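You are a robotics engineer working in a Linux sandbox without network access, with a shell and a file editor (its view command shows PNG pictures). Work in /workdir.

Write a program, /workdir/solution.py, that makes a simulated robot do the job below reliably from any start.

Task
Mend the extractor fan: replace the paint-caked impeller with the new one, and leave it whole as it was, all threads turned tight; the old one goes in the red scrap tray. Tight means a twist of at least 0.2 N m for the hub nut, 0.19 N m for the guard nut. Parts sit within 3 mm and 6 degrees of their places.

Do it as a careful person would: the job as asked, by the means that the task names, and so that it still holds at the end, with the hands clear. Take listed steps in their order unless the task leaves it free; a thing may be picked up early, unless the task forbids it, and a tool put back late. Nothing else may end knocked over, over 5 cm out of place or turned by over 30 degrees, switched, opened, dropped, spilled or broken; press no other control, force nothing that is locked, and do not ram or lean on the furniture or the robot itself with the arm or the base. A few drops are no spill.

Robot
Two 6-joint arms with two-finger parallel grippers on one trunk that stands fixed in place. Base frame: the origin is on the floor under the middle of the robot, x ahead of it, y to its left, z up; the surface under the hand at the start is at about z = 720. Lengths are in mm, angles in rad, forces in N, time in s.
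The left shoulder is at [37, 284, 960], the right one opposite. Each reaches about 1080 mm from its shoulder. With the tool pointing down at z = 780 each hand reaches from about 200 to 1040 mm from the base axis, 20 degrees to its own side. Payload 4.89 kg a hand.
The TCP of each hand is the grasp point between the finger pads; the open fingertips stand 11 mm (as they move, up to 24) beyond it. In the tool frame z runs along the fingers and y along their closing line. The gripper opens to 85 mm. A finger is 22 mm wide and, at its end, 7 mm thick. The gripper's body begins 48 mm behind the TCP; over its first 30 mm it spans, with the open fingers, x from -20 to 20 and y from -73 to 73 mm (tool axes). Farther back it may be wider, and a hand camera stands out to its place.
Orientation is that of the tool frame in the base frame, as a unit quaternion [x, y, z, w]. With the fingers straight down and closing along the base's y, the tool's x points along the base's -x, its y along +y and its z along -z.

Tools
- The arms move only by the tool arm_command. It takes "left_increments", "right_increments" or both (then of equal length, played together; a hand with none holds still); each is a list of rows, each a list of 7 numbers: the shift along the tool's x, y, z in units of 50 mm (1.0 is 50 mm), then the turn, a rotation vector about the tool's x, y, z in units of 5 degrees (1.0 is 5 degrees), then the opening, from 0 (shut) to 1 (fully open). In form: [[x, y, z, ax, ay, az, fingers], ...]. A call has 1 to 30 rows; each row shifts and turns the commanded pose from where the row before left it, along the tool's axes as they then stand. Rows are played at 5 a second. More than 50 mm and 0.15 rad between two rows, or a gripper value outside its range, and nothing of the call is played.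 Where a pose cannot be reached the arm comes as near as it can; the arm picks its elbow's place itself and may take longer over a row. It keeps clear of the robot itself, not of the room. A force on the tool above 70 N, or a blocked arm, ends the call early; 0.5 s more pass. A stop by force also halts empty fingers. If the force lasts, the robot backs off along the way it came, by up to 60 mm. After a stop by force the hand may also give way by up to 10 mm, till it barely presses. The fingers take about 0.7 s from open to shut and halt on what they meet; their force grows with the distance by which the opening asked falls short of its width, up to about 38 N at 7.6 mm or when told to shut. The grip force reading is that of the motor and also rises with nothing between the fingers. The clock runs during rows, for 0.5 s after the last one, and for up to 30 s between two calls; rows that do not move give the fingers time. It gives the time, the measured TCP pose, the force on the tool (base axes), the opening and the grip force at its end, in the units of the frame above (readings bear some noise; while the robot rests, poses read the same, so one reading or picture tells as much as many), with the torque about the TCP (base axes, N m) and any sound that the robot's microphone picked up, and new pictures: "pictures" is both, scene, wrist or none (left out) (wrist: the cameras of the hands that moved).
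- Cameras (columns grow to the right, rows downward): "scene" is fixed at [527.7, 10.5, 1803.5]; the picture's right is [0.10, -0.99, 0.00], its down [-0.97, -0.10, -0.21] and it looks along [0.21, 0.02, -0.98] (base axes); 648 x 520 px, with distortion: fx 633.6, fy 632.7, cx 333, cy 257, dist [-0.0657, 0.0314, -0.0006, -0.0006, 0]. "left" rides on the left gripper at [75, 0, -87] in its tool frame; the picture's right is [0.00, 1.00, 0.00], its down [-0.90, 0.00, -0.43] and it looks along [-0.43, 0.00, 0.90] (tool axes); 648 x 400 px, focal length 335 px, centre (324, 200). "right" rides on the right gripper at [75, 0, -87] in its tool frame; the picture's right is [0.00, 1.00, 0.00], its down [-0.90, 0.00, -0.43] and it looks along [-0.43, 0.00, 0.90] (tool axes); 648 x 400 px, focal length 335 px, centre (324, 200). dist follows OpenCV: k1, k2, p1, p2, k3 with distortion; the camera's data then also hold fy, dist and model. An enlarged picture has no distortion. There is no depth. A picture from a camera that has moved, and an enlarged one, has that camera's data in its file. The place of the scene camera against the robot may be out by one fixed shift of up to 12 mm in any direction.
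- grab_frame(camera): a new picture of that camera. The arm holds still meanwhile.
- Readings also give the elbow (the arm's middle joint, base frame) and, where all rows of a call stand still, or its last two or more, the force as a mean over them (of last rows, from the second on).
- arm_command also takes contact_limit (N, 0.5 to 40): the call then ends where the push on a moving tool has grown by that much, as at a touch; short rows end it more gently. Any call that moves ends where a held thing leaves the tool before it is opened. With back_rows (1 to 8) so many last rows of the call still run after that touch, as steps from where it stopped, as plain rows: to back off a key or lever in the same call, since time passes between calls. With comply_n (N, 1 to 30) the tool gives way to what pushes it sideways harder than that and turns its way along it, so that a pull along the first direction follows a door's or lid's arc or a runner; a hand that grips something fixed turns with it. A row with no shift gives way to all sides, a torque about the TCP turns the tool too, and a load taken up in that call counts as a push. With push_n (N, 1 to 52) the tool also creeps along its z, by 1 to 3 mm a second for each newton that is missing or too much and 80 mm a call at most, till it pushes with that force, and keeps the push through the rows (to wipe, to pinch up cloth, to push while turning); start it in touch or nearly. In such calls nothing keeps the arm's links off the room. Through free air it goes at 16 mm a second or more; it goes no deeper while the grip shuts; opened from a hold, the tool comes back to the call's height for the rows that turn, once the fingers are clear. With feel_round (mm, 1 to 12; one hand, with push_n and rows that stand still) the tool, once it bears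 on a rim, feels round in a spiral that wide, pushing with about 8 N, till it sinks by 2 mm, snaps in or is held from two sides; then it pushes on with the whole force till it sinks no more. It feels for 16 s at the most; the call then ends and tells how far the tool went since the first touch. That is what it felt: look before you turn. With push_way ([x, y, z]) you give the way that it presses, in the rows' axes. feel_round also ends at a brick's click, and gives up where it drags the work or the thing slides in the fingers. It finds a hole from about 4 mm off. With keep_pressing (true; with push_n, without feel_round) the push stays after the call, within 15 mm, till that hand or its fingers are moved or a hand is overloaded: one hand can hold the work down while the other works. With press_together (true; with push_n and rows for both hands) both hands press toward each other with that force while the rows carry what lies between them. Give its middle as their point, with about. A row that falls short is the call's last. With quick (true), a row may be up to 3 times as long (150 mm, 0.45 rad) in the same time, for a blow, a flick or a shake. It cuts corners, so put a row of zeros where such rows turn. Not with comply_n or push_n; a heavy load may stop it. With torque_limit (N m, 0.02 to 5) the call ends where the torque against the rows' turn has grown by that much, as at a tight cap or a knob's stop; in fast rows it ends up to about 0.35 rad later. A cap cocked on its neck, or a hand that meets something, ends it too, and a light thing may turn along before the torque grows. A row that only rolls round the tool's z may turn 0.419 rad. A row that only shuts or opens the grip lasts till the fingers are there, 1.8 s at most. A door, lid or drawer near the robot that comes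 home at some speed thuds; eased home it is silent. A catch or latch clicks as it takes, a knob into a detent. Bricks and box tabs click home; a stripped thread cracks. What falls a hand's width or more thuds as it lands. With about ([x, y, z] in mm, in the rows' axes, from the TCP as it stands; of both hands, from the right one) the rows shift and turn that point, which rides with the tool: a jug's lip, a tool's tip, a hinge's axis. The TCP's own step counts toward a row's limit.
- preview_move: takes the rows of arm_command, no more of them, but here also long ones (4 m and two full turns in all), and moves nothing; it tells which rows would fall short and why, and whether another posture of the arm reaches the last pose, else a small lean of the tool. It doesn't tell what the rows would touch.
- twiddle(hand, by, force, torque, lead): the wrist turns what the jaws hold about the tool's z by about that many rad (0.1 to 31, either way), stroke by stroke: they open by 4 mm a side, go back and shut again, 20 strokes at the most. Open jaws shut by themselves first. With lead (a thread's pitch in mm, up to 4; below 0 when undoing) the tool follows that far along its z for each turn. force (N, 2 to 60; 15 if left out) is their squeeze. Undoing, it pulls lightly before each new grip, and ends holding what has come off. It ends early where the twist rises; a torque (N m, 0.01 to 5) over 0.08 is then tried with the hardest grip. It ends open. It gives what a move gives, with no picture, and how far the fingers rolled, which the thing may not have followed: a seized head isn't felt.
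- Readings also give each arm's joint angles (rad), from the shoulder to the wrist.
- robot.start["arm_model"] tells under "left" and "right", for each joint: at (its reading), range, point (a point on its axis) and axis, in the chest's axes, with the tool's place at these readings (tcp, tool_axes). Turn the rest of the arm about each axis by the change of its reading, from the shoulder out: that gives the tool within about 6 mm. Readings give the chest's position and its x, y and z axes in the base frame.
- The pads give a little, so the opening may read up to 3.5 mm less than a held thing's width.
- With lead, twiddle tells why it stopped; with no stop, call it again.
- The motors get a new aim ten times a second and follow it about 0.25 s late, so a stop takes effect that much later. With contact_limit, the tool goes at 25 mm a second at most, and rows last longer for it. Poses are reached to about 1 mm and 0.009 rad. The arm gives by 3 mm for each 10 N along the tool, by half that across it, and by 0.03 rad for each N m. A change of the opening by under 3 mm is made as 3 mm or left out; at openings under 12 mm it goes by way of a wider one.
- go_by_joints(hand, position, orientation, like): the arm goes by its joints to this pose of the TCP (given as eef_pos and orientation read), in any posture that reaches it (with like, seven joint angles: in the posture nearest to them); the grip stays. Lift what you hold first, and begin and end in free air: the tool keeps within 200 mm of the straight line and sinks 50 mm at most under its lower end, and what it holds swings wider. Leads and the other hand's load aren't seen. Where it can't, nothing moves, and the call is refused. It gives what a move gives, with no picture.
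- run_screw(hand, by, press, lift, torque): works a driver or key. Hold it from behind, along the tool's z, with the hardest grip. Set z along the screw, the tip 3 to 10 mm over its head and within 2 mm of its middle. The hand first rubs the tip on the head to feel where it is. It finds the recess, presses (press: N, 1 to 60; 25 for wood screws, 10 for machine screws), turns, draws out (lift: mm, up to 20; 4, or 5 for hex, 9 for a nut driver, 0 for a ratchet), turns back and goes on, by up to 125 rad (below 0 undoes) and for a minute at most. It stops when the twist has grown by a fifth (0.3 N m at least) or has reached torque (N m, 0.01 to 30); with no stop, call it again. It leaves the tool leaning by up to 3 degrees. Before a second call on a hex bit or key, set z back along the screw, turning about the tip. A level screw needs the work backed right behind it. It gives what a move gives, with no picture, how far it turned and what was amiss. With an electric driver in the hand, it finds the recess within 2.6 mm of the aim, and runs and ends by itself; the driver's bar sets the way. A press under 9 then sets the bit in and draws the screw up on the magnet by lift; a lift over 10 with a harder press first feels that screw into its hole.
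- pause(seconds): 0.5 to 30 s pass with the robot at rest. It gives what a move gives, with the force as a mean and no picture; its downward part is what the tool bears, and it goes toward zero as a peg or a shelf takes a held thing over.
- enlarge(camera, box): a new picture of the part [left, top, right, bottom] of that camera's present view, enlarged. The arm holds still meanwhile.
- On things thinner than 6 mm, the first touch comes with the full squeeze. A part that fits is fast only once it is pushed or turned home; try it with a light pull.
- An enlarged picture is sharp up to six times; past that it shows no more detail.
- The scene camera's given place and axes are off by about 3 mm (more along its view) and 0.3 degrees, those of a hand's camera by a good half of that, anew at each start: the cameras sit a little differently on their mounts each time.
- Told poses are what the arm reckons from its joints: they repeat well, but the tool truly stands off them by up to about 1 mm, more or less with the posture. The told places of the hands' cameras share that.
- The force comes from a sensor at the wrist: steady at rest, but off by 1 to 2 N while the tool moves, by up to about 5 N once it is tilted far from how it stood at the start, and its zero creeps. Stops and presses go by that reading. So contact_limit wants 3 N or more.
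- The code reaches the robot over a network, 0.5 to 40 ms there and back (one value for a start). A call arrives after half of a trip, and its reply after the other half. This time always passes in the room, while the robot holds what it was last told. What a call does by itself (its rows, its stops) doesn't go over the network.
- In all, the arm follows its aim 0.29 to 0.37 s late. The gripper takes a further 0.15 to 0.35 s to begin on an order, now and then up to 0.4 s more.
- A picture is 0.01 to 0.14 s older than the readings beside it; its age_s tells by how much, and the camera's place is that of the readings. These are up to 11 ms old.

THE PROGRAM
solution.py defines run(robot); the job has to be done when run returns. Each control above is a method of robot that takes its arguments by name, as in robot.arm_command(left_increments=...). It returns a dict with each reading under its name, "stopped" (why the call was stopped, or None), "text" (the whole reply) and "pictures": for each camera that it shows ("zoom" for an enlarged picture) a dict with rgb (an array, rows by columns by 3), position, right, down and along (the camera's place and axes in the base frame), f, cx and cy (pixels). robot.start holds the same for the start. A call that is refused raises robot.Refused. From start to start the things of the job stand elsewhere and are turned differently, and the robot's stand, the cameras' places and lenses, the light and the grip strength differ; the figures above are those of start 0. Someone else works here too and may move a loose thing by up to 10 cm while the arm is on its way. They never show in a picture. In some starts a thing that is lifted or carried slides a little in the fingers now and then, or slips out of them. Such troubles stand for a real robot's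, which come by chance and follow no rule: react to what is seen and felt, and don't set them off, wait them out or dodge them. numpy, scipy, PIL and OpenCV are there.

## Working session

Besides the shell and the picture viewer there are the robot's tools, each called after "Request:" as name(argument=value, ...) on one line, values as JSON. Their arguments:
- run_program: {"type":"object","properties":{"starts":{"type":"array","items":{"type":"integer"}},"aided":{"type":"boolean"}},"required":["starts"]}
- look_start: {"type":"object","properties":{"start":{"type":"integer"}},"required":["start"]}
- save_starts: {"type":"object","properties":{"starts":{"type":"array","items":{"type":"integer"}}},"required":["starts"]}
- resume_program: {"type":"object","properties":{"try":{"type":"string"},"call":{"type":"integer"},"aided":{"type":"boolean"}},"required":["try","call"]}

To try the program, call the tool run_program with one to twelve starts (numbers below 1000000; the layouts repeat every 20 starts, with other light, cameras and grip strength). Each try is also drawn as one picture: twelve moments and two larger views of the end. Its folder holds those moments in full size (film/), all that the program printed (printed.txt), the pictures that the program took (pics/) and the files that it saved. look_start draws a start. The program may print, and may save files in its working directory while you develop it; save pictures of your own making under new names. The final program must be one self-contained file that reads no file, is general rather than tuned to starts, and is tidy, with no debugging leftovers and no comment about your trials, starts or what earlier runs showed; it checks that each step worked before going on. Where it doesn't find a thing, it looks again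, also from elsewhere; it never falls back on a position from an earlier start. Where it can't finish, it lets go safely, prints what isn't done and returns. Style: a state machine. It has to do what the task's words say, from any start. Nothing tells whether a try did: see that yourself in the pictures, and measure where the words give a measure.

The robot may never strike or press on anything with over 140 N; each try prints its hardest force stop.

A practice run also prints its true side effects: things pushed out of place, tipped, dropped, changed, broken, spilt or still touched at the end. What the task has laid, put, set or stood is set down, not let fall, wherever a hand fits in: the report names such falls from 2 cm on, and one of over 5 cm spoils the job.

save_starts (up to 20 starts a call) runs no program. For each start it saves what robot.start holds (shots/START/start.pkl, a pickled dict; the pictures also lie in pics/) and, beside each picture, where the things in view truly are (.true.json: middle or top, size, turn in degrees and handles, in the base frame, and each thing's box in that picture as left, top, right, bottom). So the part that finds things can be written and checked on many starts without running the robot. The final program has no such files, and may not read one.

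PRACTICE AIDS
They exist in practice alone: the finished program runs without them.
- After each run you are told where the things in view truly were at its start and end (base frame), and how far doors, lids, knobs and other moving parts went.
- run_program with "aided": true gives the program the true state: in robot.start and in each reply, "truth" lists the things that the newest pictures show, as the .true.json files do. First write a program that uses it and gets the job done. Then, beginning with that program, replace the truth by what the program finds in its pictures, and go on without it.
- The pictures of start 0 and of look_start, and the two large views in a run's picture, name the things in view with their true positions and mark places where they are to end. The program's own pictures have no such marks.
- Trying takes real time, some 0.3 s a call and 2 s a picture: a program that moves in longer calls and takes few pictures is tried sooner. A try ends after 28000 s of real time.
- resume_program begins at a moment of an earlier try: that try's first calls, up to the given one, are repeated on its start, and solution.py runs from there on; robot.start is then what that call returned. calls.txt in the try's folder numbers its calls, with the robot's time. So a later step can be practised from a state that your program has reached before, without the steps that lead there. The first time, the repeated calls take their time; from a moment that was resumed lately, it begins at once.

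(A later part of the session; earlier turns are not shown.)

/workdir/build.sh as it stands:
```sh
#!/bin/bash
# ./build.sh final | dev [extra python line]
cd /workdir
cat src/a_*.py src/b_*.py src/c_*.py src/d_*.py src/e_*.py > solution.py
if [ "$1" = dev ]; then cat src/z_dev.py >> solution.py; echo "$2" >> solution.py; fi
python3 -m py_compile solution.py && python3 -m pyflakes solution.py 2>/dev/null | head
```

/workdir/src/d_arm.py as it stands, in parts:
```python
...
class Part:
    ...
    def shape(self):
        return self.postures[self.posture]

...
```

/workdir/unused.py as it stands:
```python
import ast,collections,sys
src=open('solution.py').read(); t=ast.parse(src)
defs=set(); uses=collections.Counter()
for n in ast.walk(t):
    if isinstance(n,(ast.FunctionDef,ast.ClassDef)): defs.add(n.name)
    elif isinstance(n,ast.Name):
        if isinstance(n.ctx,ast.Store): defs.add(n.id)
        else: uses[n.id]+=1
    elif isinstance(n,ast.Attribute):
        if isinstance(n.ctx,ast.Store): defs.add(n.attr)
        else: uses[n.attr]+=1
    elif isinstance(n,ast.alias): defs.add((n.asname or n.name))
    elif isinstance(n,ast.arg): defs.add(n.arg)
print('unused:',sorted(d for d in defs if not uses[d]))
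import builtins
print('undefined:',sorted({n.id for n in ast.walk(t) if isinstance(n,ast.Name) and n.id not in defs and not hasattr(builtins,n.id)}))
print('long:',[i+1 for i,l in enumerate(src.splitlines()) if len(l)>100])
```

View /tmp/a.png

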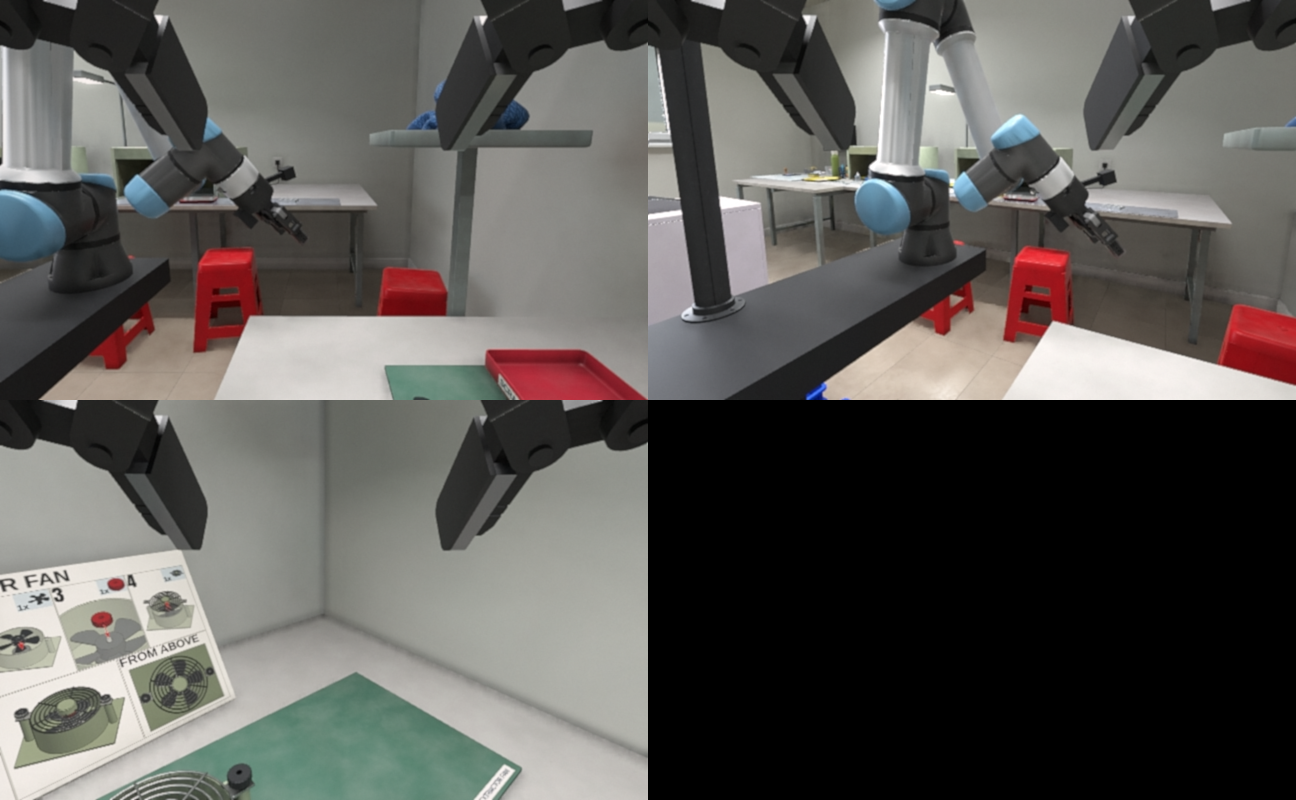

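```bash
cd /workdir && ./build.sh final && python3 unused.py && ./build.sh dev
```

```text
unused: ['UPSIDE_DOWN', '_']
undefined: ['reason']
long: []
```

Request:
run_program(starts=[141,143,161,163,132,137,127,144,129,131,126,128])

```text
start 141: the program ran to its end; ended at 1160 s after 712 calls; force stops 0; side effects: none; picture: runs/046_start141/film.png
truly, at the start (base frame, mm): new impeller middle [708.0, 250.0, 740.0], turned -173.0 degrees; fan guard middle [825.0, -45.0, 811.0], turned -90.0 degrees; hub nut middle [825.0, -45.0, 788.0], turned -90.0 degrees; guard nut middle [825.0, 41.0, 813.0], turned -90.0 degrees; guard nut middle [825.0, -131.0, 813.0], turned -90.0 degrees; paint-caked impeller middle [825.0, -48.0, 768.0], turned -90.0 degrees; fan scrap top [903.0, 301.0, 732.0], turned -90.0 degrees; red scrap tray middle [903.0, 301.0, 743.0], turned -90.0 degrees
truly, at the end (base frame, mm): new impeller middle [821.0, -46.0, 768.0], turned -162.0 degrees; fan guard middle [825.0, -45.0, 811.0], turned -90.0 degrees; hub nut middle [825.0, -45.0, 788.0], turned -82.0 degrees; guard nut middle [825.0, 41.0, 813.0], turned -172.0 degrees; guard nut middle [825.0, -131.0, 813.0], turned 178.0 degrees; paint-caked impeller middle [903.0, 297.0, 744.0], turned -89.0 degrees; fan scrap top [903.0, 301.0, 732.0], turned -90.0 degrees
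The hub nut is tightened to 0.43 N m.
The first guard nut is tightened to 0.36 N m.
The second guard nut is tightened to 0.37 N m.
The fan is mended.

start 143: the program ran to its end; ended at 1156 s after 712 calls; force stops 0; side effects: none; picture: runs/046_start143/film.png
truly, at the start (base frame, mm): new impeller middle [647.0, 290.0, 738.0], turned 66.0 degrees; fan guard middle [825.0, -45.0, 811.0], turned -90.0 degrees; hub nut middle [825.0, -45.0, 788.0], turned -90.0 degrees; guard nut middle [825.0, 41.0, 813.0], turned -90.0 degrees; guard nut middle [825.0, -131.0, 813.0], turned -90.0 degrees; paint-caked impeller middle [825.0, -48.0, 768.0], turned -90.0 degrees; fan scrap top [903.0, 301.0, 732.0], turned -90.0 degrees
truly, at the end (base frame, mm): new impeller middle [827.0, -42.0, 768.0], turned 54.0 degrees; fan guard middle [826.0, -45.0, 811.0], turned -90.0 degrees; hub nut middle [825.0, -45.0, 788.0], turned -178.0 degrees; guard nut middle [825.0, 41.0, 813.0], turned -173.0 degrees; guard nut middle [825.0, -131.0, 813.0], turned -180.0 degrees; paint-caked impeller middle [902.0, 296.0, 744.0], turned -90.0 degrees; fan scrap top [903.0, 301.0, 732.0], turned -90.0 degrees
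The hub nut is tightened to 0.44 N m.
The first guard nut is tightened to 0.39 N m.
The second guard nut is tightened to 0.36 N m.
The fan is mended.

start 161: the program ran to its end; ended at 1177 s after 740 calls; force stops 0; side effects: none; picture: runs/046_start161/film.png
truly, at the start (base frame, mm): new impeller middle [708.0, 250.0, 740.0], turned -173.0 degrees; fan guard middle [825.0, -45.0, 811.0], turned -90.0 degrees; hub nut middle [825.0, -45.0, 788.0], turned -90.0 degrees; guard nut middle [825.0, 41.0, 813.0], turned -90.0 degrees; guard nut middle [825.0, -131.0, 813.0], turned -90.0 degrees; paint-caked impeller middle [825.0, -48.0, 768.0], turned -90.0 degrees; fan scrap top [903.0, 301.0, 732.0], turned -90.0 degrees; red scrap tray middle [903.0, 301.0, 743.0], turned -90.0 degrees; fan housing middle [825.0, -45.0, 770.0], turned -90.0 degrees; extractor fan board middle [825.0, -45.0, 724.0], turned -90.0 degrees
truly, at the end (base frame, mm): new impeller middle [822.0, -46.0, 768.0], turned -162.0 degrees; fan guard middle [826.0, -45.0, 811.0], turned -90.0 degrees; hub nut middle [825.0, -45.0, 788.0], turned -167.0 degrees; guard nut middle [825.0, 41.0, 813.0], turned -172.0 degrees; guard nut middle [825.0, -131.0, 813.0], turned 124.0 degrees; paint-caked impeller middle [903.0, 297.0, 744.0], turned -85.0 degrees; fan scrap top [903.0, 301.0, 732.0], turned -90.0 degrees
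While trying to take off the second guard nut: the second guard nut slipped out of the fingers.
The hub nut is tightened to 0.35 N m.
The first guard nut is tightened to 0.33 N m.
The second guard nut is tightened to 0.44 N m.
The fan is mended.

start 163: the program ran to its end; ended at 1153 s after 731 calls; force stops 0; side effects: none; picture: runs/046_start163/film.png
truly, at the start (base frame, mm): new impeller middle [647.0, 290.0, 738.0], turned 66.0 degrees; fan guard middle [825.0, -45.0, 811.0], turned -90.0 degrees; hub nut middle [825.0, -45.0, 788.0], turned -90.0 degrees; guard nut middle [825.0, 41.0, 813.0], turned -90.0 degrees; guard nut middle [825.0, -131.0, 813.0], turned -90.0 degrees; paint-caked impeller middle [825.0, -48.0, 768.0], turned -90.0 degrees; fan scrap top [903.0, 301.0, 732.0], turned -90.0 degrees; red scrap tray middle [903.0, 301.0, 743.0], turned -90.0 degrees
truly, at the end (base frame, mm): new impeller middle [827.0, -42.0, 768.0], turned 54.0 degrees; fan guard middle [825.0, -45.0, 811.0], turned -90.0 degrees; hub nut middle [825.0, -45.0, 788.0], turned -174.0 degrees; guard nut middle [825.0, 41.0, 813.0], turned -171.0 degrees; guard nut middle [825.0, -131.0, 813.0], turned 178.0 degrees; paint-caked impeller middle [903.0, 296.0, 744.0], turned -89.0 degrees; fan scrap top [903.0, 301.0, 732.0], turned -90.0 degrees
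While trying to put on the new impeller: the new impeller slid in the fingers.
The hub nut is tightened to 0.37 N m.
The first guard nut is tightened to 0.37 N m.
The second guard nut is tightened to 0.37 N m.
The fan is mended.

start 132: the program ran to its end; ended at 1194 s after 724 calls; force stops 0; side effects: none; picture: runs/046_start132/film.png
truly, at the start (base frame, mm): new impeller middle [729.0, 241.0, 739.0], turned 10.0 degrees; fan guard middle [825.0, -195.0, 811.0], turned -90.0 degrees; hub nut middle [825.0, -195.0, 788.0], turned -90.0 degrees; guard nut middle [825.0, -109.0, 813.0], turned -90.0 degrees; guard nut middle [825.0, -281.0, 813.0], turned -90.0 degrees; paint-caked impeller middle [825.0, -198.0, 768.0], turned -90.0 degrees; fan scrap top [903.0, 151.0, 732.0], turned -90.0 degrees
truly, at the end (base frame, mm): new impeller middle [828.0, -196.0, 768.0], turned -18.0 degrees; fan guard middle [826.0, -195.0, 811.0], turned -90.0 degrees; hub nut middle [825.0, -195.0, 788.0], turned 149.0 degrees; guard nut middle [825.0, -109.0, 813.0], turned 166.0 degrees; guard nut middle [825.0, -281.0, 813.0], turned -167.0 degrees; paint-caked impeller middle [902.0, 147.0, 744.0], turned -90.0 degrees; fan scrap top [903.0, 151.0, 732.0], turned -90.0 degrees
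While trying to take off the hub nut: the hub nut slipped out of the fingers.
The hub nut is tightened to 0.35 N m.
The first guard nut is tightened to 0.34 N m.
The second guard nut is tightened to 0.36 N m.
The fan is mended.

start 137: the program ran to its end; ended at 1113 s after 703 calls; force stops 0; side effects: none; picture: runs/046_start137/film.png
truly, at the start (base frame, mm): new impeller middle [695.0, 90.0, 740.0], turned 159.0 degrees; fan guard middle [825.0, -195.0, 811.0], turned -90.0 degrees; hub nut middle [825.0, -195.0, 788.0], turned -90.0 degrees; guard nut middle [825.0, -109.0, 813.0], turned -90.0 degrees; guard nut middle [825.0, -281.0, 813.0], turned -90.0 degrees; paint-caked impeller middle [825.0, -198.0, 768.0], turned -90.0 degrees; fan scrap top [903.0, 151.0, 732.0], turned -90.0 degrees; fan housing middle [825.0, -195.0, 770.0], turned -90.0 degrees; red scrap tray middle [903.0, 151.0, 743.0], turned -90.0 degrees; extractor fan board middle [825.0, -195.0, 724.0], turned -90.0 degrees
truly, at the end (base frame, mm): new impeller middle [823.0, -192.0, 768.0], turned 126.0 degrees; fan guard middle [825.0, -195.0, 811.0], turned -90.0 degrees; guard nut middle [825.0, -109.0, 813.0], turned 175.0 degrees; guard nut middle [825.0, -281.0, 813.0], turned 165.0 degrees; paint-caked impeller middle [902.0, 146.0, 744.0], turned -90.0 degrees; fan scrap top [903.0, 151.0, 732.0], turned -90.0 degrees
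The hub nut is tightened to 0.38 N m.
The first guard nut is tightened to 0.40 N m.
The second guard nut is tightened to 0.40 N m.
The fan is mended.

start 127: the program ran to its end; ended at 1126 s after 699 calls; force stops 0; side effects: none; picture: runs/046_start127/film.png
truly, at the start (base frame, mm): new impeller middle [685.0, 230.0, 734.0], turned -98.0 degrees; fan guard middle [875.0, -145.0, 811.0], turned -90.0 degrees; hub nut middle [875.0, -145.0, 788.0], turned -90.0 degrees; guard nut middle [875.0, -59.0, 813.0], turned -90.0 degrees; guard nut middle [875.0, -231.0, 813.0], turned -90.0 degrees; paint-caked impeller middle [875.0, -148.0, 768.0], turned -90.0 degrees; fan scrap top [919.0, 84.0, 732.0], turned 46.0 degrees; fan housing middle [875.0, -145.0, 770.0], turned -90.0 degrees; extractor fan board middle [875.0, -145.0, 724.0], turned -90.0 degrees
truly, at the end (base frame, mm): new impeller middle [875.0, -148.0, 768.0], turned -90.0 degrees; fan guard middle [875.0, -145.0, 811.0], turned -90.0 degrees; guard nut middle [875.0, -59.0, 813.0], turned 180.0 degrees; guard nut middle [875.0, -231.0, 813.0], turned 176.0 degrees; paint-caked impeller middle [918.0, 80.0, 744.0], turned -90.0 degrees; fan scrap top [919.0, 84.0, 732.0], turned 46.0 degrees
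The hub nut is tightened to 0.34 N m.
The first guard nut is tightened to 0.43 N m.
The second guard nut is tightened to 0.34 N m.
The fan is mended.

start 144: the program ran to its end; ended at 1313 s after 823 calls; force stops 0; side effects: none; picture: runs/046_start144/film.png
truly, at the start (base frame, mm): new impeller middle [632.0, 289.0, 740.0], turned -125.0 degrees; fan guard middle [775.0, -145.0, 811.0], turned -90.0 degrees; hub nut middle [775.0, -145.0, 788.0], turned -90.0 degrees; guard nut middle [775.0, -59.0, 813.0], turned -90.0 degrees; guard nut middle [775.0, -231.0, 813.0], turned -90.0 degrees; paint-caked impeller middle [775.0, -148.0, 768.0], turned -90.0 degrees; fan scrap top [853.0, 201.0, 732.0], turned -90.0 degrees; red scrap tray middle [853.0, 201.0, 743.0], turned -90.0 degrees; fan housing middle [775.0, -145.0, 770.0], turned -90.0 degrees; extractor fan board middle [775.0, -145.0, 724.0], turned -90.0 degrees
truly, at the end (base frame, mm): new impeller middle [775.0, -148.0, 768.0], turned -90.0 degrees; fan guard middle [775.0, -145.0, 811.0], turned -90.0 degrees; guard nut middle [775.0, -231.0, 813.0], turned 151.0 degrees; paint-caked impeller middle [853.0, 198.0, 744.0], turned -93.0 degrees; fan scrap top [853.0, 201.0, 732.0], turned -90.0 degrees
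The hub nut is tightened to 0.34 N m.
While trying to put on the guard: the guard does not go on.
While trying to tighten the first guard nut: the first guard nut slipped out of the fingers.
The first guard nut is tightened to 0.33 N m.
The second guard nut is tightened to 0.34 N m.
The fan is mended.

start 129: the program ran to its end; ended at 1109 s after 705 calls; force stops 0; side effects: none; picture: runs/046_start129/film.png
truly, at the start (base frame, mm): new impeller middle [589.0, 271.0, 737.0], turned -140.0 degrees; fan guard middle [775.0, -95.0, 811.0], turned -90.0 degrees; hub nut middle [775.0, -95.0, 788.0], turned -90.0 degrees; guard nut middle [775.0, -9.0, 813.0], turned -90.0 degrees; guard nut middle [775.0, -181.0, 813.0], turned -90.0 degrees; paint-caked impeller middle [775.0, -98.0, 768.0], turned -90.0 degrees; fan scrap top [853.0, 251.0, 732.0], turned -90.0 degrees; fan housing middle [775.0, -95.0, 770.0], turned -90.0 degrees; extractor fan board middle [775.0, -95.0, 724.0], turned -90.0 degrees
truly, at the end (base frame, mm): new impeller middle [771.0, -96.0, 768.0], turned -162.0 degrees; fan guard middle [775.0, -95.0, 811.0], turned -90.0 degrees; hub nut middle [775.0, -95.0, 788.0], turned -179.0 degrees; guard nut middle [775.0, -9.0, 813.0], turned -175.0 degrees; guard nut middle [775.0, -181.0, 813.0], turned 177.0 degrees; paint-caked impeller middle [853.0, 246.0, 744.0], turned -90.0 degrees; fan scrap top [853.0, 251.0, 732.0], turned -90.0 degrees; red scrap tray middle [853.0, 251.0, 743.0], turned -90.0 degrees
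The hub nut is tightened to 0.46 N m.
The first guard nut is tightened to 0.39 N m.
The second guard nut is tightened to 0.37 N m.
The fan is mended.

start 131: the program ran to its end; ended at 1129 s after 696 calls; force stops 0; side effects: none; picture: runs/046_start131/film.png
truly, at the start (base frame, mm): new impeller middle [614.0, 248.0, 740.0], turned -117.0 degrees; fan guard middle [775.0, -95.0, 811.0], turned -90.0 degrees; hub nut middle [775.0, -95.0, 788.0], turned -90.0 degrees; guard nut middle [775.0, -9.0, 813.0], turned -90.0 degrees; guard nut middle [775.0, -181.0, 813.0], turned -90.0 degrees; paint-caked impeller middle [775.0, -98.0, 768.0], turned -90.0 degrees; fan scrap top [853.0, 251.0, 732.0], turned -90.0 degrees; fan housing middle [775.0, -95.0, 770.0], turned -90.0 degrees; extractor fan board middle [775.0, -95.0, 724.0], turned -90.0 degrees
truly, at the end (base frame, mm): new impeller middle [775.0, -99.0, 768.0], turned -90.0 degrees; fan guard middle [776.0, -95.0, 811.0], turned -90.0 degrees; hub nut middle [775.0, -95.0, 788.0], turned -175.0 degrees; guard nut middle [775.0, -9.0, 813.0], turned -171.0 degrees; guard nut middle [775.0, -181.0, 813.0], turned 177.0 degrees; paint-caked impeller middle [854.0, 248.0, 744.0], turned -89.0 degrees; fan scrap top [853.0, 251.0, 732.0], turned -90.0 degrees; red scrap tray middle [853.0, 251.0, 743.0], turned -90.0 degrees
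The hub nut is tightened to 0.41 N m.
The first guard nut is tightened to 0.33 N m.
The second guard nut is tightened to 0.37 N m.
The fan is mended.

start 126: the program ran to its end; ended at 1124 s after 699 calls; force stops 0; side effects: none; picture: runs/046_start126/film.png
truly, at the start (base frame, mm): new impeller middle [639.0, 203.0, 740.0], turned 12.0 degrees; fan guard middle [775.0, -145.0, 811.0], turned -90.0 degrees; hub nut middle [775.0, -145.0, 788.0], turned -90.0 degrees; guard nut middle [775.0, -59.0, 813.0], turned -90.0 degrees; guard nut middle [775.0, -231.0, 813.0], turned -90.0 degrees; paint-caked impeller middle [775.0, -148.0, 768.0], turned -90.0 degrees; fan scrap top [853.0, 201.0, 732.0], turned -90.0 degrees; red scrap tray middle [853.0, 201.0, 743.0], turned -90.0 degrees; fan housing middle [775.0, -145.0, 770.0], turned -90.0 degrees; extractor fan board middle [775.0, -145.0, 724.0], turned -90.0 degrees
truly, at the end (base frame, mm): new impeller middle [778.0, -146.0, 768.0], turned -18.0 degrees; fan guard middle [775.0, -145.0, 811.0], turned -90.0 degrees; guard nut middle [775.0, -231.0, 813.0], turned 173.0 degrees; paint-caked impeller middle [853.0, 197.0, 744.0], turned -90.0 degrees; fan scrap top [853.0, 201.0, 732.0], turned -90.0 degrees
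The hub nut is tightened to 0.34 N m.
The first guard nut is tightened to 0.38 N m.
The second guard nut is tightened to 0.35 N m.
The fan is mended.

start 128: the program ran to its end; ended at 1194 s after 750 calls; force stops 0; side effects: none; picture: runs/046_start128/film.png
truly, at the start (base frame, mm): new impeller middle [719.0, 132.0, 740.0], turned -103.0 degrees; fan guard middle [825.0, -95.0, 811.0], turned -90.0 degrees; hub nut middle [825.0, -95.0, 788.0], turned -90.0 degrees; guard nut middle [825.0, -9.0, 813.0], turned -90.0 degrees; guard nut middle [825.0, -181.0, 813.0], turned -90.0 degrees; paint-caked impeller middle [825.0, -98.0, 768.0], turned -90.0 degrees; fan scrap top [903.0, 251.0, 732.0], turned -90.0 degrees; red scrap tray middle [903.0, 251.0, 743.0], turned -90.0 degrees; fan housing middle [825.0, -95.0, 770.0], turned -90.0 degrees; extractor fan board middle [825.0, -95.0, 724.0], turned -90.0 degrees
truly, at the end (base frame, mm): new impeller middle [824.0, -99.0, 768.0], turned -90.0 degrees; fan guard middle [825.0, -96.0, 811.0], turned -90.0 degrees; hub nut middle [825.0, -95.0, 788.0], turned -176.0 degrees; guard nut middle [825.0, -9.0, 813.0], turned 162.0 degrees; guard nut middle [825.0, -181.0, 813.0], turned 176.0 degrees; paint-caked impeller middle [904.0, 247.0, 744.0], turned -88.0 degrees; fan scrap top [903.0, 251.0, 732.0], turned -90.0 degrees
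While trying to put the old impeller in the scrap tray: the old impeller slipped out of the fingers.
While trying to put on the new impeller: the fingers did not get round the new impeller.
The hub nut is tightened to 0.39 N m.
The first guard nut is tightened to 0.35 N m.
The second guard nut is tightened to 0.35 N m.
The fan is mended.
```

```bash
cd /workdir && n=$(grep -n "STATE put on the guard" runs/046_start144/log.txt | head -1 | cut -d: -f1); m=$(grep -n "STATE tighten the first" runs/046_start144/log.txt | head -1 | cut -d: -f1); sed -n "$n,${m}p" runs/046_start144/log.txt | grep -v "search\|settle" | sed 's/_play_drop<//; s/stopped in.*/STOP/' | cut -c1-170
```

```text
== STATE put on the guard call 483 real 744
  #484 r travel          t=802.4 n3 [ 775.  -144.2  893.3] e [-0.1  0.7  0.4] [ 0.2 -0.2  0.2] F [-0.6, -0.4, -0.7] Tz -0.01 gap 45.9 j6 11 
      fit follow_housing<visit_housing BASE_PLATE v [67] [ 775.09 -144.47  727.91    0.    -89.83] d [ 0.02  0.47 -0.  ] stray 0.62 share 1.00
  #487 r open            t=804.9 n1 [ 775.4 -144.7  893.3] e [ 0.4 -0.5  0. ] [-0.   0.1  0. ] F [-0.6, -1.0, -0.9] Tz 0.0 gap 60.1 j6 11 
  #488 r travel          t=809.1 n13 [ 774.5 -433.8  815. ] e [-0.9  0.2  0.1] [ 0.1  0.3 -0.1] F [-0.2, -0.8, -0.3] Tz 0.0 gap 60.1 j6 68 
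  #491 r measure         t=813.0 n11 [ 775.4 -434.3  814.9] e [-0.  -0.3  0. ] [-0.1 -0.1 -0. ] F [-0.7, -1.3, -0.4] Tz 0.0 gap 60.1 j6 -12 
      fit identify<measure GUARD v [68, 69] [ 775.73 -433.78  727.84    0.87  -89.96] d [ 0.61  0.57 -0.92] stray 1.90 share 0.80
  #494 r grip            t=817.8 n14 [ 775.6 -434.1  758.7] e [ 0.1 -0.5 -0.2] [-0.3  0.1  0.1] F [-0.7, -1.5, -0.8] Tz 0.0 gap 60.1 j6 -12 
      fit grip<pick GUARD v [70] [ 775.32 -434.36  728.01    0.26  -89.77] d [-0.21 -0.77  0.17] stray 1.13 share 0.76
  #497 r open            t=821.0 n1 [ 775.6 -434.2  759. ] e [ 0.1 -0.6  0.1] [-0.3 -0.   0.1] F [-0.5, -0.6, -0.2] Tz 0.0 gap 39.9 j6 -12 
      fit grip<pick GUARD v [71] [ 775.42 -434.28  727.98    0.23  -89.67] d [-0.11 -0.68  0.14] stray 0.99 share 0.81
  #500 r lift            t=823.1 n2 [ 775.5 -434.3  768.1] e [-0.1 -0.1 -0.8] [0.1 0.  0. ] F [-0.2, -0.6, -1.4] Tz -0.01 gap 39.9 j6 -12 
  #501 r travel          t=826.9 n15 [ 775.5 -145.3  862.1] e [ 0.2 -0.2  0.2] [0.5 0.  0.1] F [-0.4, -0.7, -1.3] Tz -0.01 gap 39.9 j6 11 
      fit follow_housing<bring_to_seat BASE_PLATE v [72] [ 775.   -144.41  727.91    0.    -89.94] d [-0.07  0.52 -0.  ] stray 0.55 share 1.00
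      fit bring_to_seat<put_on GUARD v [73] [ 775.09 -145.31  831.31    0.93  -89.73] d [-0.22 -0.17  0.23] stray 0.44 share 0.64
  #510 r lower           t=834.4 n13 [ 775.4 -145.2  844.1] e [ 0.1 -0.1 23.3] [-0.1  0.3  0.3] F [-0.7, -0.6, 0.2] Tz 0.01 gap 39.9 j6 11 STOP
  #511 r lower           t=835.8 n12 [ 775.4 -145.2  844.1] e [ 0.   0.  23.2] [-0.  0. -0.] F [-0.4, -0.5, 0.0] Tz 0.01 gap 39.9 j6 11 STOP
  #516 r lower           t=842.3 n13 [ 776.8 -144.8  844.2] e [ 0.3  0.3 22.9] [-0.1  0.3  0.1] F [-0.4, -0.9, 0.0] Tz 0.01 gap 39.9 j6 11 STOP
  #517 r lower           t=843.7 n12 [ 776.8 -144.8  844.2] e [ 0.   0.  23.3] [ 0. -0. -0.] F [-0.1, -1.0, 0.3] Tz -0.01 gap 39.9 j6 11 STOP
  #522 r lower           t=849.1 n13 [ 774.2 -145.1  844.1] e [ 0.1  0.  23.1] [-0.1  0.   0.3] F [-0.2, -0.6, 0.1] Tz 0.01 gap 39.9 j6 11 STOP
  #523 r lower           t=850.5 n12 [ 774.2 -145.   844.1] e [ 0.   0.1 23.2] [-0. -0.  0.] F [-0.3, -1.2, 0.6] Tz -0.01 gap 39.9 j6 11 STOP
  #528 r lower           t=856.0 n13 [ 775.4 -143.6  844.1] e [ 0.1  0.3 22.9] [-0.1  0.  -0.2] F [-0.3, -1.2, 0.1] Tz 0.01 gap 39.9 j6 12 STOP
  #529 r lower           t=857.4 n12 [ 775.4 -143.6  844.1] e [ 0.   0.  23.2] [ 0. -0. -0.] F [0.1, -0.8, 0.4] Tz -0.01 gap 39.9 j6 12 STOP
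  #534 r lower           t=863.6 n13 [ 775.4 -146.7  844. ] e [ 0.1 -0.4 22.3] [-0.1  0.   0.3] F [-0.4, -0.8, 0.7] Tz 0.01 gap 39.9 j6 11 STOP
  #535 r lower           t=864.9 n12 [ 775.5 -146.6  844. ] e [ 0.1  0.1 23.1] [-0. -0.  0.] F [0.1, -0.7, 1.0] Tz 0.02 gap 39.9 j6 11 STOP
  #540 r lower           t=870.3 n13 [ 774.8 -145.   844.1] e [-0.5  0.1 23.3] [-0.1 -0.3  0.3] F [-0.2, -1.7, 0.4] Tz 0.02 gap 39.9 j6 11 STOP
  #541 r lower           t=871.7 n12 [ 775.2 -144.9  844.1] e [ 0.4  0.1 23.2] [ 0.   0.2 -0.1] F [0.1, -1.4, 0.4] Tz 0.03 gap 39.9 j6 11 STOP
!! SETBACK put on the guard : Setback('the guard does not go on')
  #542 r is_fast         t=874.2 n9 [ 775.  -145.   851.9] e [-0.2 -0.1 -0.2] [0.5 0.1 0. ] F [-0.8, -1.1, -1.6] Tz 0.0 gap 39.9 j6 11 
  #543 r lift            t=875.3 n2 [ 775.  -144.8  861.7] e [-0.2  0.1 -0.2] [0.5 0.  0. ] F [-0.4, -0.8, -0.9] Tz -0.01 gap 39.9 j6 11 
  #544 r travel          t=878.9 n15 [ 774.8 -433.8  766.8] e [-0.5  1.2 -2.1] [0.3 0.  0. ] F [-0.5, -0.1, -1.0] Tz -0.01 gap 39.9 j6 -12 
  #545 r lower           t=880.5 n10 [ 775.3 -434.9  761. ] e [ 0.5 -1.1 14.1] [-0.1 -0.1 -0. ] F [-0.4, -1.1, -0.7] Tz 0.0 gap 39.9 j6 -12 STOP
  #546 r open            t=882.0 n1 [ 775.3 -434.9  761. ] e [0. 0. 0.] [ 0. -0.  0.] F [-0.4, -1.0, -0.6] Tz 0.01 gap 59.7 j6 -12 
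  #547 r release         t=882.8 n1 [ 775.3 -434.6  791.4] e [0.1 0.4 0.4] [0.2 0.1 0. ] F [-0.6, -0.4, -0.7] Tz 0.0 gap 59.7 j6 -12 
== STATE put on the guard call 547 real 807
  #548 r travel          t=886.3 n14 [ 775.4 -144.9  893.9] e [0.3 0.  1. ] [ 0.2  0.1 -0.1] F [0.5, -0.8, -0.5] Tz 0.0 gap 59.7 j6 11 
      fit follow_housing<visit_housing BASE_PLATE v [74] [ 775.1  -144.21  727.91    0.    -89.96] d [ 0.03  0.73 -0.  ] stray 0.79 share 0.96
  #551 r open            t=888.2 n1 [ 775.4 -145.   894. ] e [ 0.  -0.1  0.1] [ 0.1 -0.  -0. ] F [0.2, -1.1, -0.4] Tz -0.01 gap 59.7 j6 11 
  #552 r travel          t=891.5 n13 [ 774.8 -436.   816.6] e [ 0.1 -0.3  0.5] [-0.   0.2  0.3] F [-0.4, -1.0, -0.7] Tz 0.01 gap 59.7 j6 67 
  #555 r measure         t=895.3 n10 [ 775.  -436.   816.1] e [ 0.3 -0.3  0. ] [-0.1 -0.  -0.1] F [-0.2, -0.6, 0.2] Tz 0.0 gap 59.7 j6 -12 
      fit identify<measure GUARD v [75, 76] [ 774.95 -434.39  728.18    0.55  -85.84] d [0.14 0.65 0.23] stray 3.58 share 0.86
  #558 r grip            t=900.1 n15 [ 776.  -433.8  759.6] e [1.2 0.5 0.3] [ 0.2 -0.1 -0.3] F [-0.6, -1.0, 0.3] Tz 0.01 gap 59.7 j6 -16 
      fit grip<pick GUARD v [77] [ 774.92 -434.79  728.31    0.09  -85.73] d [ 0.09 -0.52  0.13] stray 0.62 share 0.79
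  #561 r open            t=903.3 n1 [ 775.  -433.2  759.6] e [0.2 1.1 0.3] [ 0.1 -0.1 -0.3] F [-0.4, -1.4, -0.7] Tz 0.01 gap 39.9 j6 -16 
      fit grip<pick GUARD v [78] [ 773.88 -433.33  728.25    0.07  -85.8 ] d [-0.95  0.94  0.07] stray 1.39 share 0.74
  #564 r lift            t=905.5 n2 [ 775.4 -434.   768.6] e [ 0.4 -0.8 -0.7] [-0.   0.1  0. ] F [-0.7, -0.8, -1.7] Tz -0.01 gap 39.9 j6 -16 
  #565 r travel          t=909.1 n15 [ 775.9 -145.2  862.2] e [-0.4 -0.4 -0.1] [-0.   0.   0.3] F [-0.3, -1.2, -1.2] Tz -0.01 gap 39.9 j6 11 
      fit follow_housing<bring_to_seat BASE_PLATE v [79] [ 775.03 -144.91  727.91    0.    -89.9 ] d [-0.05  0.03 -0.  ] stray 0.11 share 1.00
      fit bring_to_seat<put_on GUARD v [80] [ 774.74 -145.42  830.69    0.02  -89.32] d [ 0.03 -0.    0.05] stray 0.18 share 0.77
  #574 r lower           t=917.8 n13 [ 775.6 -144.7  833.9] e [-0.7  0.1 12.5] [ 0.1 -0.1 -0. ] F [-0.3, -1.6, 0.2] Tz 0.02 gap 39.9 j6 11 STOP
  #575 r open            t=919.3 n1 [ 775.6 -144.7  833.9] e [0. 0. 0.] [0. 0. 0.] F [0.1, -1.5, 0.2] Tz 0.01 gap 59.7 j6 11 
  #576 r release         t=920.2 n1 [ 775.9 -145.   863.7] e [ 0.4 -0.2 -0.2] [0. 0. 0.] F [-0.5, -1.2, -0.6] Tz 0.0 gap 59.7 j6 11 
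  #577 r open            t=921.0 n1 [ 775.9 -144.9  863.7] e [ 0.4 -0.1 -0.2] [0. 0. 0.] F [-0.3, -1.2, -0.7] Tz 0.0 gap 59.7 j6 11 
  #578 r travel          t=924.1 n12 [ 774.8 -144.9  888.4] e [ 0.4 -0.1 -0.2] [-0.2  0.  -0.1] F [-0.4, -1.4, -0.6] Tz -0.01 gap 59.7 j6 91 
  #581 r measure         t=928.0 n11 [ 774.7 -144.8  888.4] e [ 0.3 -0.  -0.2] [-0.  -0.1 -0.3] F [-0.2, -0.7, -0.3] Tz -0.01 gap 59.7 j6 11 
      fit identify<measure GUARD v [81, 82] [ 774.71 -144.6   802.56    0.34  -90.05] d [-1.77  0.14  0.01] stray 2.07 share 0.85
== STATE tighten the first guard nut call 583 real 838
```

```bash
cd /workdir && n=$(grep -n "STATE tighten the hub" runs/046_start141/log.txt | head -1 | cut -d: -f1); m=$(grep -n "STATE put on the guard" runs/046_start141/log.txt | head -1 | cut -d: -f1); sed -n "$n,${m}p" runs/046_start141/log.txt | grep "roll_to\|tighten\|check\|is_fast" | sed 's/_play_drop<//; s/stopped in.*/STOP/; s/ e \[.*F / F /' | cut -c1-150 | tail -26
```

```text
== STATE tighten the hub nut call 393 real 595
  #421 r is_fast         t=700.7 n9 [ 531.8 -208.8  756.6] F [0.5, 0.2, -0.3] Tz 0.01 gap 28.0 j6 9 
  #428 r roll_to         t=710.5 n8 [824.7 -45.8 860.5] F [0.6, -0.2, -0.4] Tz 0.01 gap 28.0 j6 -157 
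  #434 r roll_to         t=720.7 n14 [824.7 -45.2 813.7] F [-0.6, 0.0, 3.8] Tz 0.03 gap 28.0 j6 158 
  #435 r is_fast         t=722.6 n9 [824.7 -45.2 813.8] F [-0.1, 0.3, -0.6] Tz -0.02 gap 28.0 j6 158 STOP
  #436 r is_fast         t=724.1 n9 [824.7 -45.2 813.8] F [-0.2, 0.1, -0.9] Tz -0.02 gap 28.0 j6 158 STOP
  #441 r roll_to         t=735.0 n14 [824.6 -45.3 812.2] F [-0.2, 0.3, 0.6] Tz 0.04 gap 28.0 j6 157 
  #446 r roll_to         t=746.9 n14 [824.9 -44.8 811.2] F [0.0, 0.6, 0.4] Tz 0.02 gap 28.0 j6 157 
  #451 r roll_to         t=758.5 n14 [824.9 -45.1 810.4] F [-0.1, 0.1, 0.7] Tz 0.04 gap 28.0 j6 157 
  #456 r roll_to         t=770.0 n14 [825.  -45.1 809.1] F [-0.1, 0.1, 1.0] Tz 0.02 gap 28.0 j6 157 
  #461 r roll_to         t=781.3 n14 [824.7 -45.2 808.6] F [-2.3, -2.3, 0.4] Tz 0.03 gap 28.0 j6 158 
  #466 r roll_to         t=792.0 n14 [824.9 -44.8 807.9] F [-0.6, 1.5, 0.4] Tz -0.12 gap 28.0 j6 121 STOP
  #471 r tighten         t=799.6 n1 [824.7 -44.8 807.8] F [1.6, 0.1, 0.2] Tz 0.15 gap 28.0 j6 -146 
  #472 r tighten         t=800.5 n1 [824.7 -44.8 807.8] F [1.9, 0.9, 0.3] Tz 0.21 gap 28.0 j6 -142 
  #473 r tighten         t=801.4 n1 [824.7 -44.8 807.7] F [-0.5, -0.7, 1.8] Tz 0.19 gap 28.0 j6 -138 
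  #474 r tighten         t=802.3 n1 [824.7 -44.8 807.7] F [0.3, -0.4, 1.2] Tz 0.29 gap 28.0 j6 -134 
  #475 r tighten         t=803.2 n1 [824.6 -44.8 807.7] F [0.8, 0.2, 0.3] Tz 0.28 gap 28.0 j6 -130 
  #476 r tighten         t=804.1 n1 [824.6 -44.8 807.7] F [0.7, 0.3, 0.8] Tz 0.19 gap 27.6 j6 -127 
  #477 r tighten         t=805.0 n1 [824.6 -44.7 807.7] F [0.4, 0.6, 1.1] Tz 0.13 gap 27.3 j6 -122 
  #478 r tighten         t=805.9 n1 [824.6 -44.7 807.7] F [0.8, 0.0, -0.1] Tz 0.01 gap 26.9 j6 -118 
  #479 r tighten         t=806.8 n1 [824.6 -44.7 807.7] F [1.0, 0.5, 0.0] Tz 0.13 gap 25.9 j6 -114 
  #480 r tighten         t=807.7 n1 [824.6 -44.6 807.7] F [-0.1, 0.6, 0.9] Tz 0.38 gap 25.5 j6 -111 
  #481 r tighten         t=808.6 n1 [824.6 -44.6 807.7] F [1.8, 0.3, 0.6] Tz 0.42 gap 25.9 j6 -107 
  #482 r tighten         t=809.5 n1 [824.6 -44.6 807.7] F [0.5, -0.1, 0.5] Tz 0.48 gap 25.9 j6 -103 
```

```bash
cd /workdir && cp -r src src_046 && python3 - <<'E'
import cv2,glob,numpy as np
ims=[]
for f in sorted(glob.glob('runs/046_start*/film/11_*.png')):
    im=cv2.imread(f); h,w=im.shape[:2]; im=im[int(.15*h):int(.85*h),int(.15*w):]; im=cv2.resize(im,(420,277),interpolation=cv2.INTER_AREA)
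    cv2.putText(im,f.split('/')[1][4:],(4,16),0,.55,(0,255,255),1); ims.append(im)
cv2.imwrite('/tmp/a.png',np.vstack([np.hstack(ims[i:i+3]) for i in range(0,12,3)]))
E
sed -n 1,190p src/e_job.py
```

```text
# ---------------------------------------------------------------------------------------------
# The job. The right arm works on the fan. The left arm, leaning so that its elbow stays under
# the shelf, ferries the impellers between the right arm and the far end of the bench.
# ---------------------------------------------------------------------------------------------

WORK_AREA = shift(820, -120, 728) @ turn(z=-90)
SPARES_AREA, TRAY_AREA = shift(-140, 330), shift(60, 320)
BACKDROP = 190.0    # What shows farther behind the fan is a picture on the leaflet.
LOOKOUTS = [(0, 0), (-40, 40), (0, -130), (0, 130), (-130, 0), (110, 0), (-130, -150), (-130, 150)]
LEANING = [shift(z=height) @ turn(z=way) @ turn(y=lean)
           for height, lean, ways in ((45, 45, (150, 180, 210)), (55, 22, range(0, 360, 45)),
                                      (22, 22, range(0, 360, 45))) for way in ways]
PROBES = [(0, 0), (1.2, 0), (-1.2, 0), (0, 1.2), (0, -1.2), (0, 0)]
REACH = 860.0
LEFT_HOME = shift(490, 420, 900)        # from the robot
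RIGHT_HOME = shift(-300, -400, 220)     # from the fan
VIEWING_ROOM = {"left": [(-330, -30, 0), (-100, 350, 175)],
                "right": [(-480, -400, 0), (100, 180, 400)]}
WALL_BOUND = -435.0     # Farther right of the fan the right forearm would meet the wall.
SIDE_BOUND = 150.0      # Farther left of the robot the right hand would meet the waiting left one.
LEFT_SWAY = 20.0        # Farther off its stance the left forearm would meet shelf or bench.
HAND_RADIUS, HAND_DEPTH, CLEARANCE, STAND_OFF = 85.0, 25.0, 10.0, 55.0

PITCH = 1.0
BEARING, TIGHT = 0.12, 0.33     # N m
ATTEMPTS = 10


class Workshop:
    """What the robot knows of the things on the bench, and how it handles them."""

    def __init__(self, robot):
        self.right = Arm(robot, "right", DOWN, 0)
        self.left = Arm(robot, "left", turn(z=-145) @ turn(y=42) @ DOWN, 11)
        self.housing = Part("housing", [CLOSED_FAN], RING_TOP + TAB_TOP + NUT_TOP)
        self.tray = Part("scrap tray", [TRAY], TRAY_TOP, red=True)
        self.guard = Part("guard", [GUARD], BOSS_TOP, width=40, depth=9.4, seat=shift(z=RING_TOP),
                          peg=STUD_TOP, spot=(0, -290), seated=True)
        self.guard_nuts = [
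            Part(f"{name} guard nut", GUARD_NUT, NUT_TOP, red=False, width=26, depth=9.8,
                 seat=shift(x, 0, RING_TOP + TAB_TOP), peg=STUD_TOP, spot=spot, seated=True)
            for name, x, spot in (("first", -STUD_SPAN, (-270, -215)),
                                  ("second", STUD_SPAN, (-270, -330)))]
        self.hub_nut = Part("hub nut", HUB_NUT, NUT_TOP, red=True, width=26, depth=10.5,
                            seat=shift(z=MOTOR_TOP + HUB_TOP), peg=SHAFT_TOP, spot=(-270, -100),
                            seated=True)
        self.old, self.new = (
            Part(f"{name} impeller", [IMPELLER], HUB_TOP, width=38, depth=9.5,
                 seat=shift(z=MOTOR_TOP), peg=SHAFT_TOP, spot=(-260, 60), seated=name == "old")
            for name in ("old", "new"))
        self.nuts = [*self.guard_nuts, self.hub_nut]
        self.parts = [self.housing, self.tray, self.guard, self.old, self.new, *self.nuts]
        self.bench = shift(*place(WORK_AREA))

    # Moving about

    def others(self, part):
        return [other for other in self.parts if other is not part and other.pose is not None]

    def room(self, pose, part):
        """The distance from a place to the nearest thing other than part."""
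        return min(apart(pose, other.pose) - other.shape.radius for other in self.others(part))

    def safe(self, arm, tool):
        """The tool's pose, raised as far as hand and load need to clear all that stands near."""
        radius = max(HAND_RADIUS, arm.load.shape.radius if arm.load else 0)
        tops = [other.height for other in self.others(arm.load)
                if apart(other.pose, tool) < radius + other.shape.radius]
        hang = -place(arm.stance @ arm.held)[2] if arm.load else HAND_DEPTH
        floor = max(tops + [place(self.bench)[2]]) + CLEARANCE + hang
        return shift(z=max(floor - place(tool)[2], 0)) @ tool

    def travel(self, arm, goal):
        """Go over whatever is in the way to above a goal; a load is carried as low as can be."""
        if arm is self.right:
            if not place(self.bench)[1] + WALL_BOUND < place(goal)[1] < SIDE_BOUND:
                raise OutOfReach("the right arm has no room there")
            if abs(arm.roll) > 120 or tilt(arm.aim @ DOWN) > 20:
                raised = self.safe(arm, arm.aim)
                arm.move(raised, shift(*place(raised)) @ turn(z=arm.yaw) @ DOWN)
                arm.roll_to(0)
        goal = self.safe(arm, goal)
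        for _ in range(2):
            way = [self.safe(arm, shift(z=-500 if arm.load else 0) @ pose)
                   for pose in line(arm.aim, goal, 30)]
            heights = maximum_filter1d([place(pose)[2] for pose in way], 3 if arm.load else 1)
            way = [shift(z=z - place(pose)[2]) @ pose for z, pose in zip(heights, way)]
            arm.move(self.safe(arm, arm.aim), *way, goal)
            arm.aim = arm.pose
            if np.linalg.norm(place(arm.pose) - place(goal)) < 5:
                return
        raise OutOfReach(f"the {arm.side} arm fell short of its goal")

    def go_home(self, arm):
        if apart(arm.aim, arm.home) > 10:
            self.travel(arm, arm.home)

    def viewpoint(self, arm, near, height):
        """A pose of the hand from which its camera overlooks a place."""
        ahead = unit((arm.stance @ arm.mount)[:3, 2] * [1, 1, 0])
        spot = place(near) - 0.35 * height * ahead + [0, 0, height]
        spot = np.clip(spot, *apply(self.bench, VIEWING_ROOM[arm.side]))
        out = (spot - arm.base) * [1, 1, 0]
        spot -= unit(out) * max(np.linalg.norm(out) - REACH, 0)
        return shift(*spot) @ arm.stance

    # Seeing

    def is_twin(self, part, pose):
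        """Whether what shows at a pose is another part of the same kind."""
        return any(other.width == part.width and apart(other.pose, pose) < 0.8 * part.width
                   for other in self.others(part))

    def recognise(self, view, part, near, radius):
        """Take the part's pose from a view; tells whether it shows within radius of a pose."""
        found = [(*search(view, shape, rough, 6)[0], shape) for shape in part.postures
                 for score, rough in search(view, shape, near, radius) if score > 0.3]
        for score, pose, shape in sorted(found, key=lambda candidate: -candidate[0]):
            if score < 0.45:
                break
            pose, share = fit([view], shape, pose, FREE if part.width else ROUGH, (4, 2, 1))
            red = view.is_red(apply(pose, shape.edges[:, :3] * [0.85, 0.85, 1]))
            printed = place(pose)[0] > place(self.bench)[0] + BACKDROP
            mistaken = printed or self.is_twin(part, pose) or part.red not in (None, red)
            if share > AGREEMENT and not mistaken:
                part.pose = pose if part.width else level(pose)
                return True
        return False

    def rests(self, part, spot):
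        """How a part may lie near a spot: on the bench, on the housing, or leaning on a rim."""
        poses = [shift(z=-4 if part.width else 0)]
        if part.width and apart(spot, self.housing.pose) < 200:
            poses += [shift(z=place(part.seat)[2]), shift(z=STUD_TOP)]
        if part in (self.old, self.new):
            poses += LEANING
        return [shift(*place(spot)) @ pose @ turn(z=heading(spot)) for pose in poses]

    def find(self, arm, part, near=None):
        """Look for a part round its last known place, from one viewpoint after another."""
        last, near = part.pose, level(part.pose if near is None else near)
        for lookout in LOOKOUTS:
            spot = shift(*lookout, place(self.bench)[2] - place(near)[2]) @ near
            with suppress(OutOfReach):
                self.travel(arm, self.viewpoint(arm, spot, 170 + part.shape.radius))
                arm.open(85)
                view = arm.look()
                for rest in self.rests(part, spot):
                    if self.recognise(view, part, rest, 130 + part.shape.radius / 2):
                        if not part.width or self.measure(arm, part):
                            return
        part.pose = last
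        raise Setback(f"the {part.name} is nowhere to be seen")

    def measure(self, arm, part):
        """Take a part's exact pose from two close views; tells whether it was still there."""
        over = self.safe(arm, self.grasp(arm, part) @ shift(z=-STAND_OFF))
        aside = shift(0, 60, -25)
        if arm is self.right:
            aside = turn(z=80 if self.grip_yaw(arm, part) > 0 else -80)
        arm.open(part.width + 20)
        self.travel(arm, over @ aside)
        views = [arm.look(part)]
        arm.move(over)
        views.append(arm.look(part))
        shapes = part.postures[:1] if part.seated else part.postures
        near = level(part.pose) if part in self.nuts else part.pose
        found = identify(views, shapes, near, part.top)
        if not found or self.is_twin(part, found[1]):
            return False
        part.posture, part.pose = found
        if tilt(part.pose) < (6 if part in self.nuts else 2.5):     # Too slight to tell from level.
            part.pose = level(part.pose @ shift(z=part.top)) @ shift(z=-part.top)
        return True

    def follow_housing(self):
        """Note any small move of the housing; tells whether it shows about where it was."""
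        pose, share = fit([self.right.look()], BASE_PLATE, self.housing.pose, FLAT)
        if share > AGREEMENT and stray(BASE_PLATE, pose, self.housing.pose) > 1.8:
            self.housing.pose = pose
        return share > AGREEMENT

    def visit_housing(self):
        """Clear the way for the right arm, and make sure of the housing and what sits in it."""
        self.go_home(self.left)
        for _ in range(2):
            self.travel(self.right, shift(*apply(self.housing.pose, [0, 0, 165])) @ DOWN)
            if self.follow_housing():
                break
            self.find(self.right, self.housing)
```

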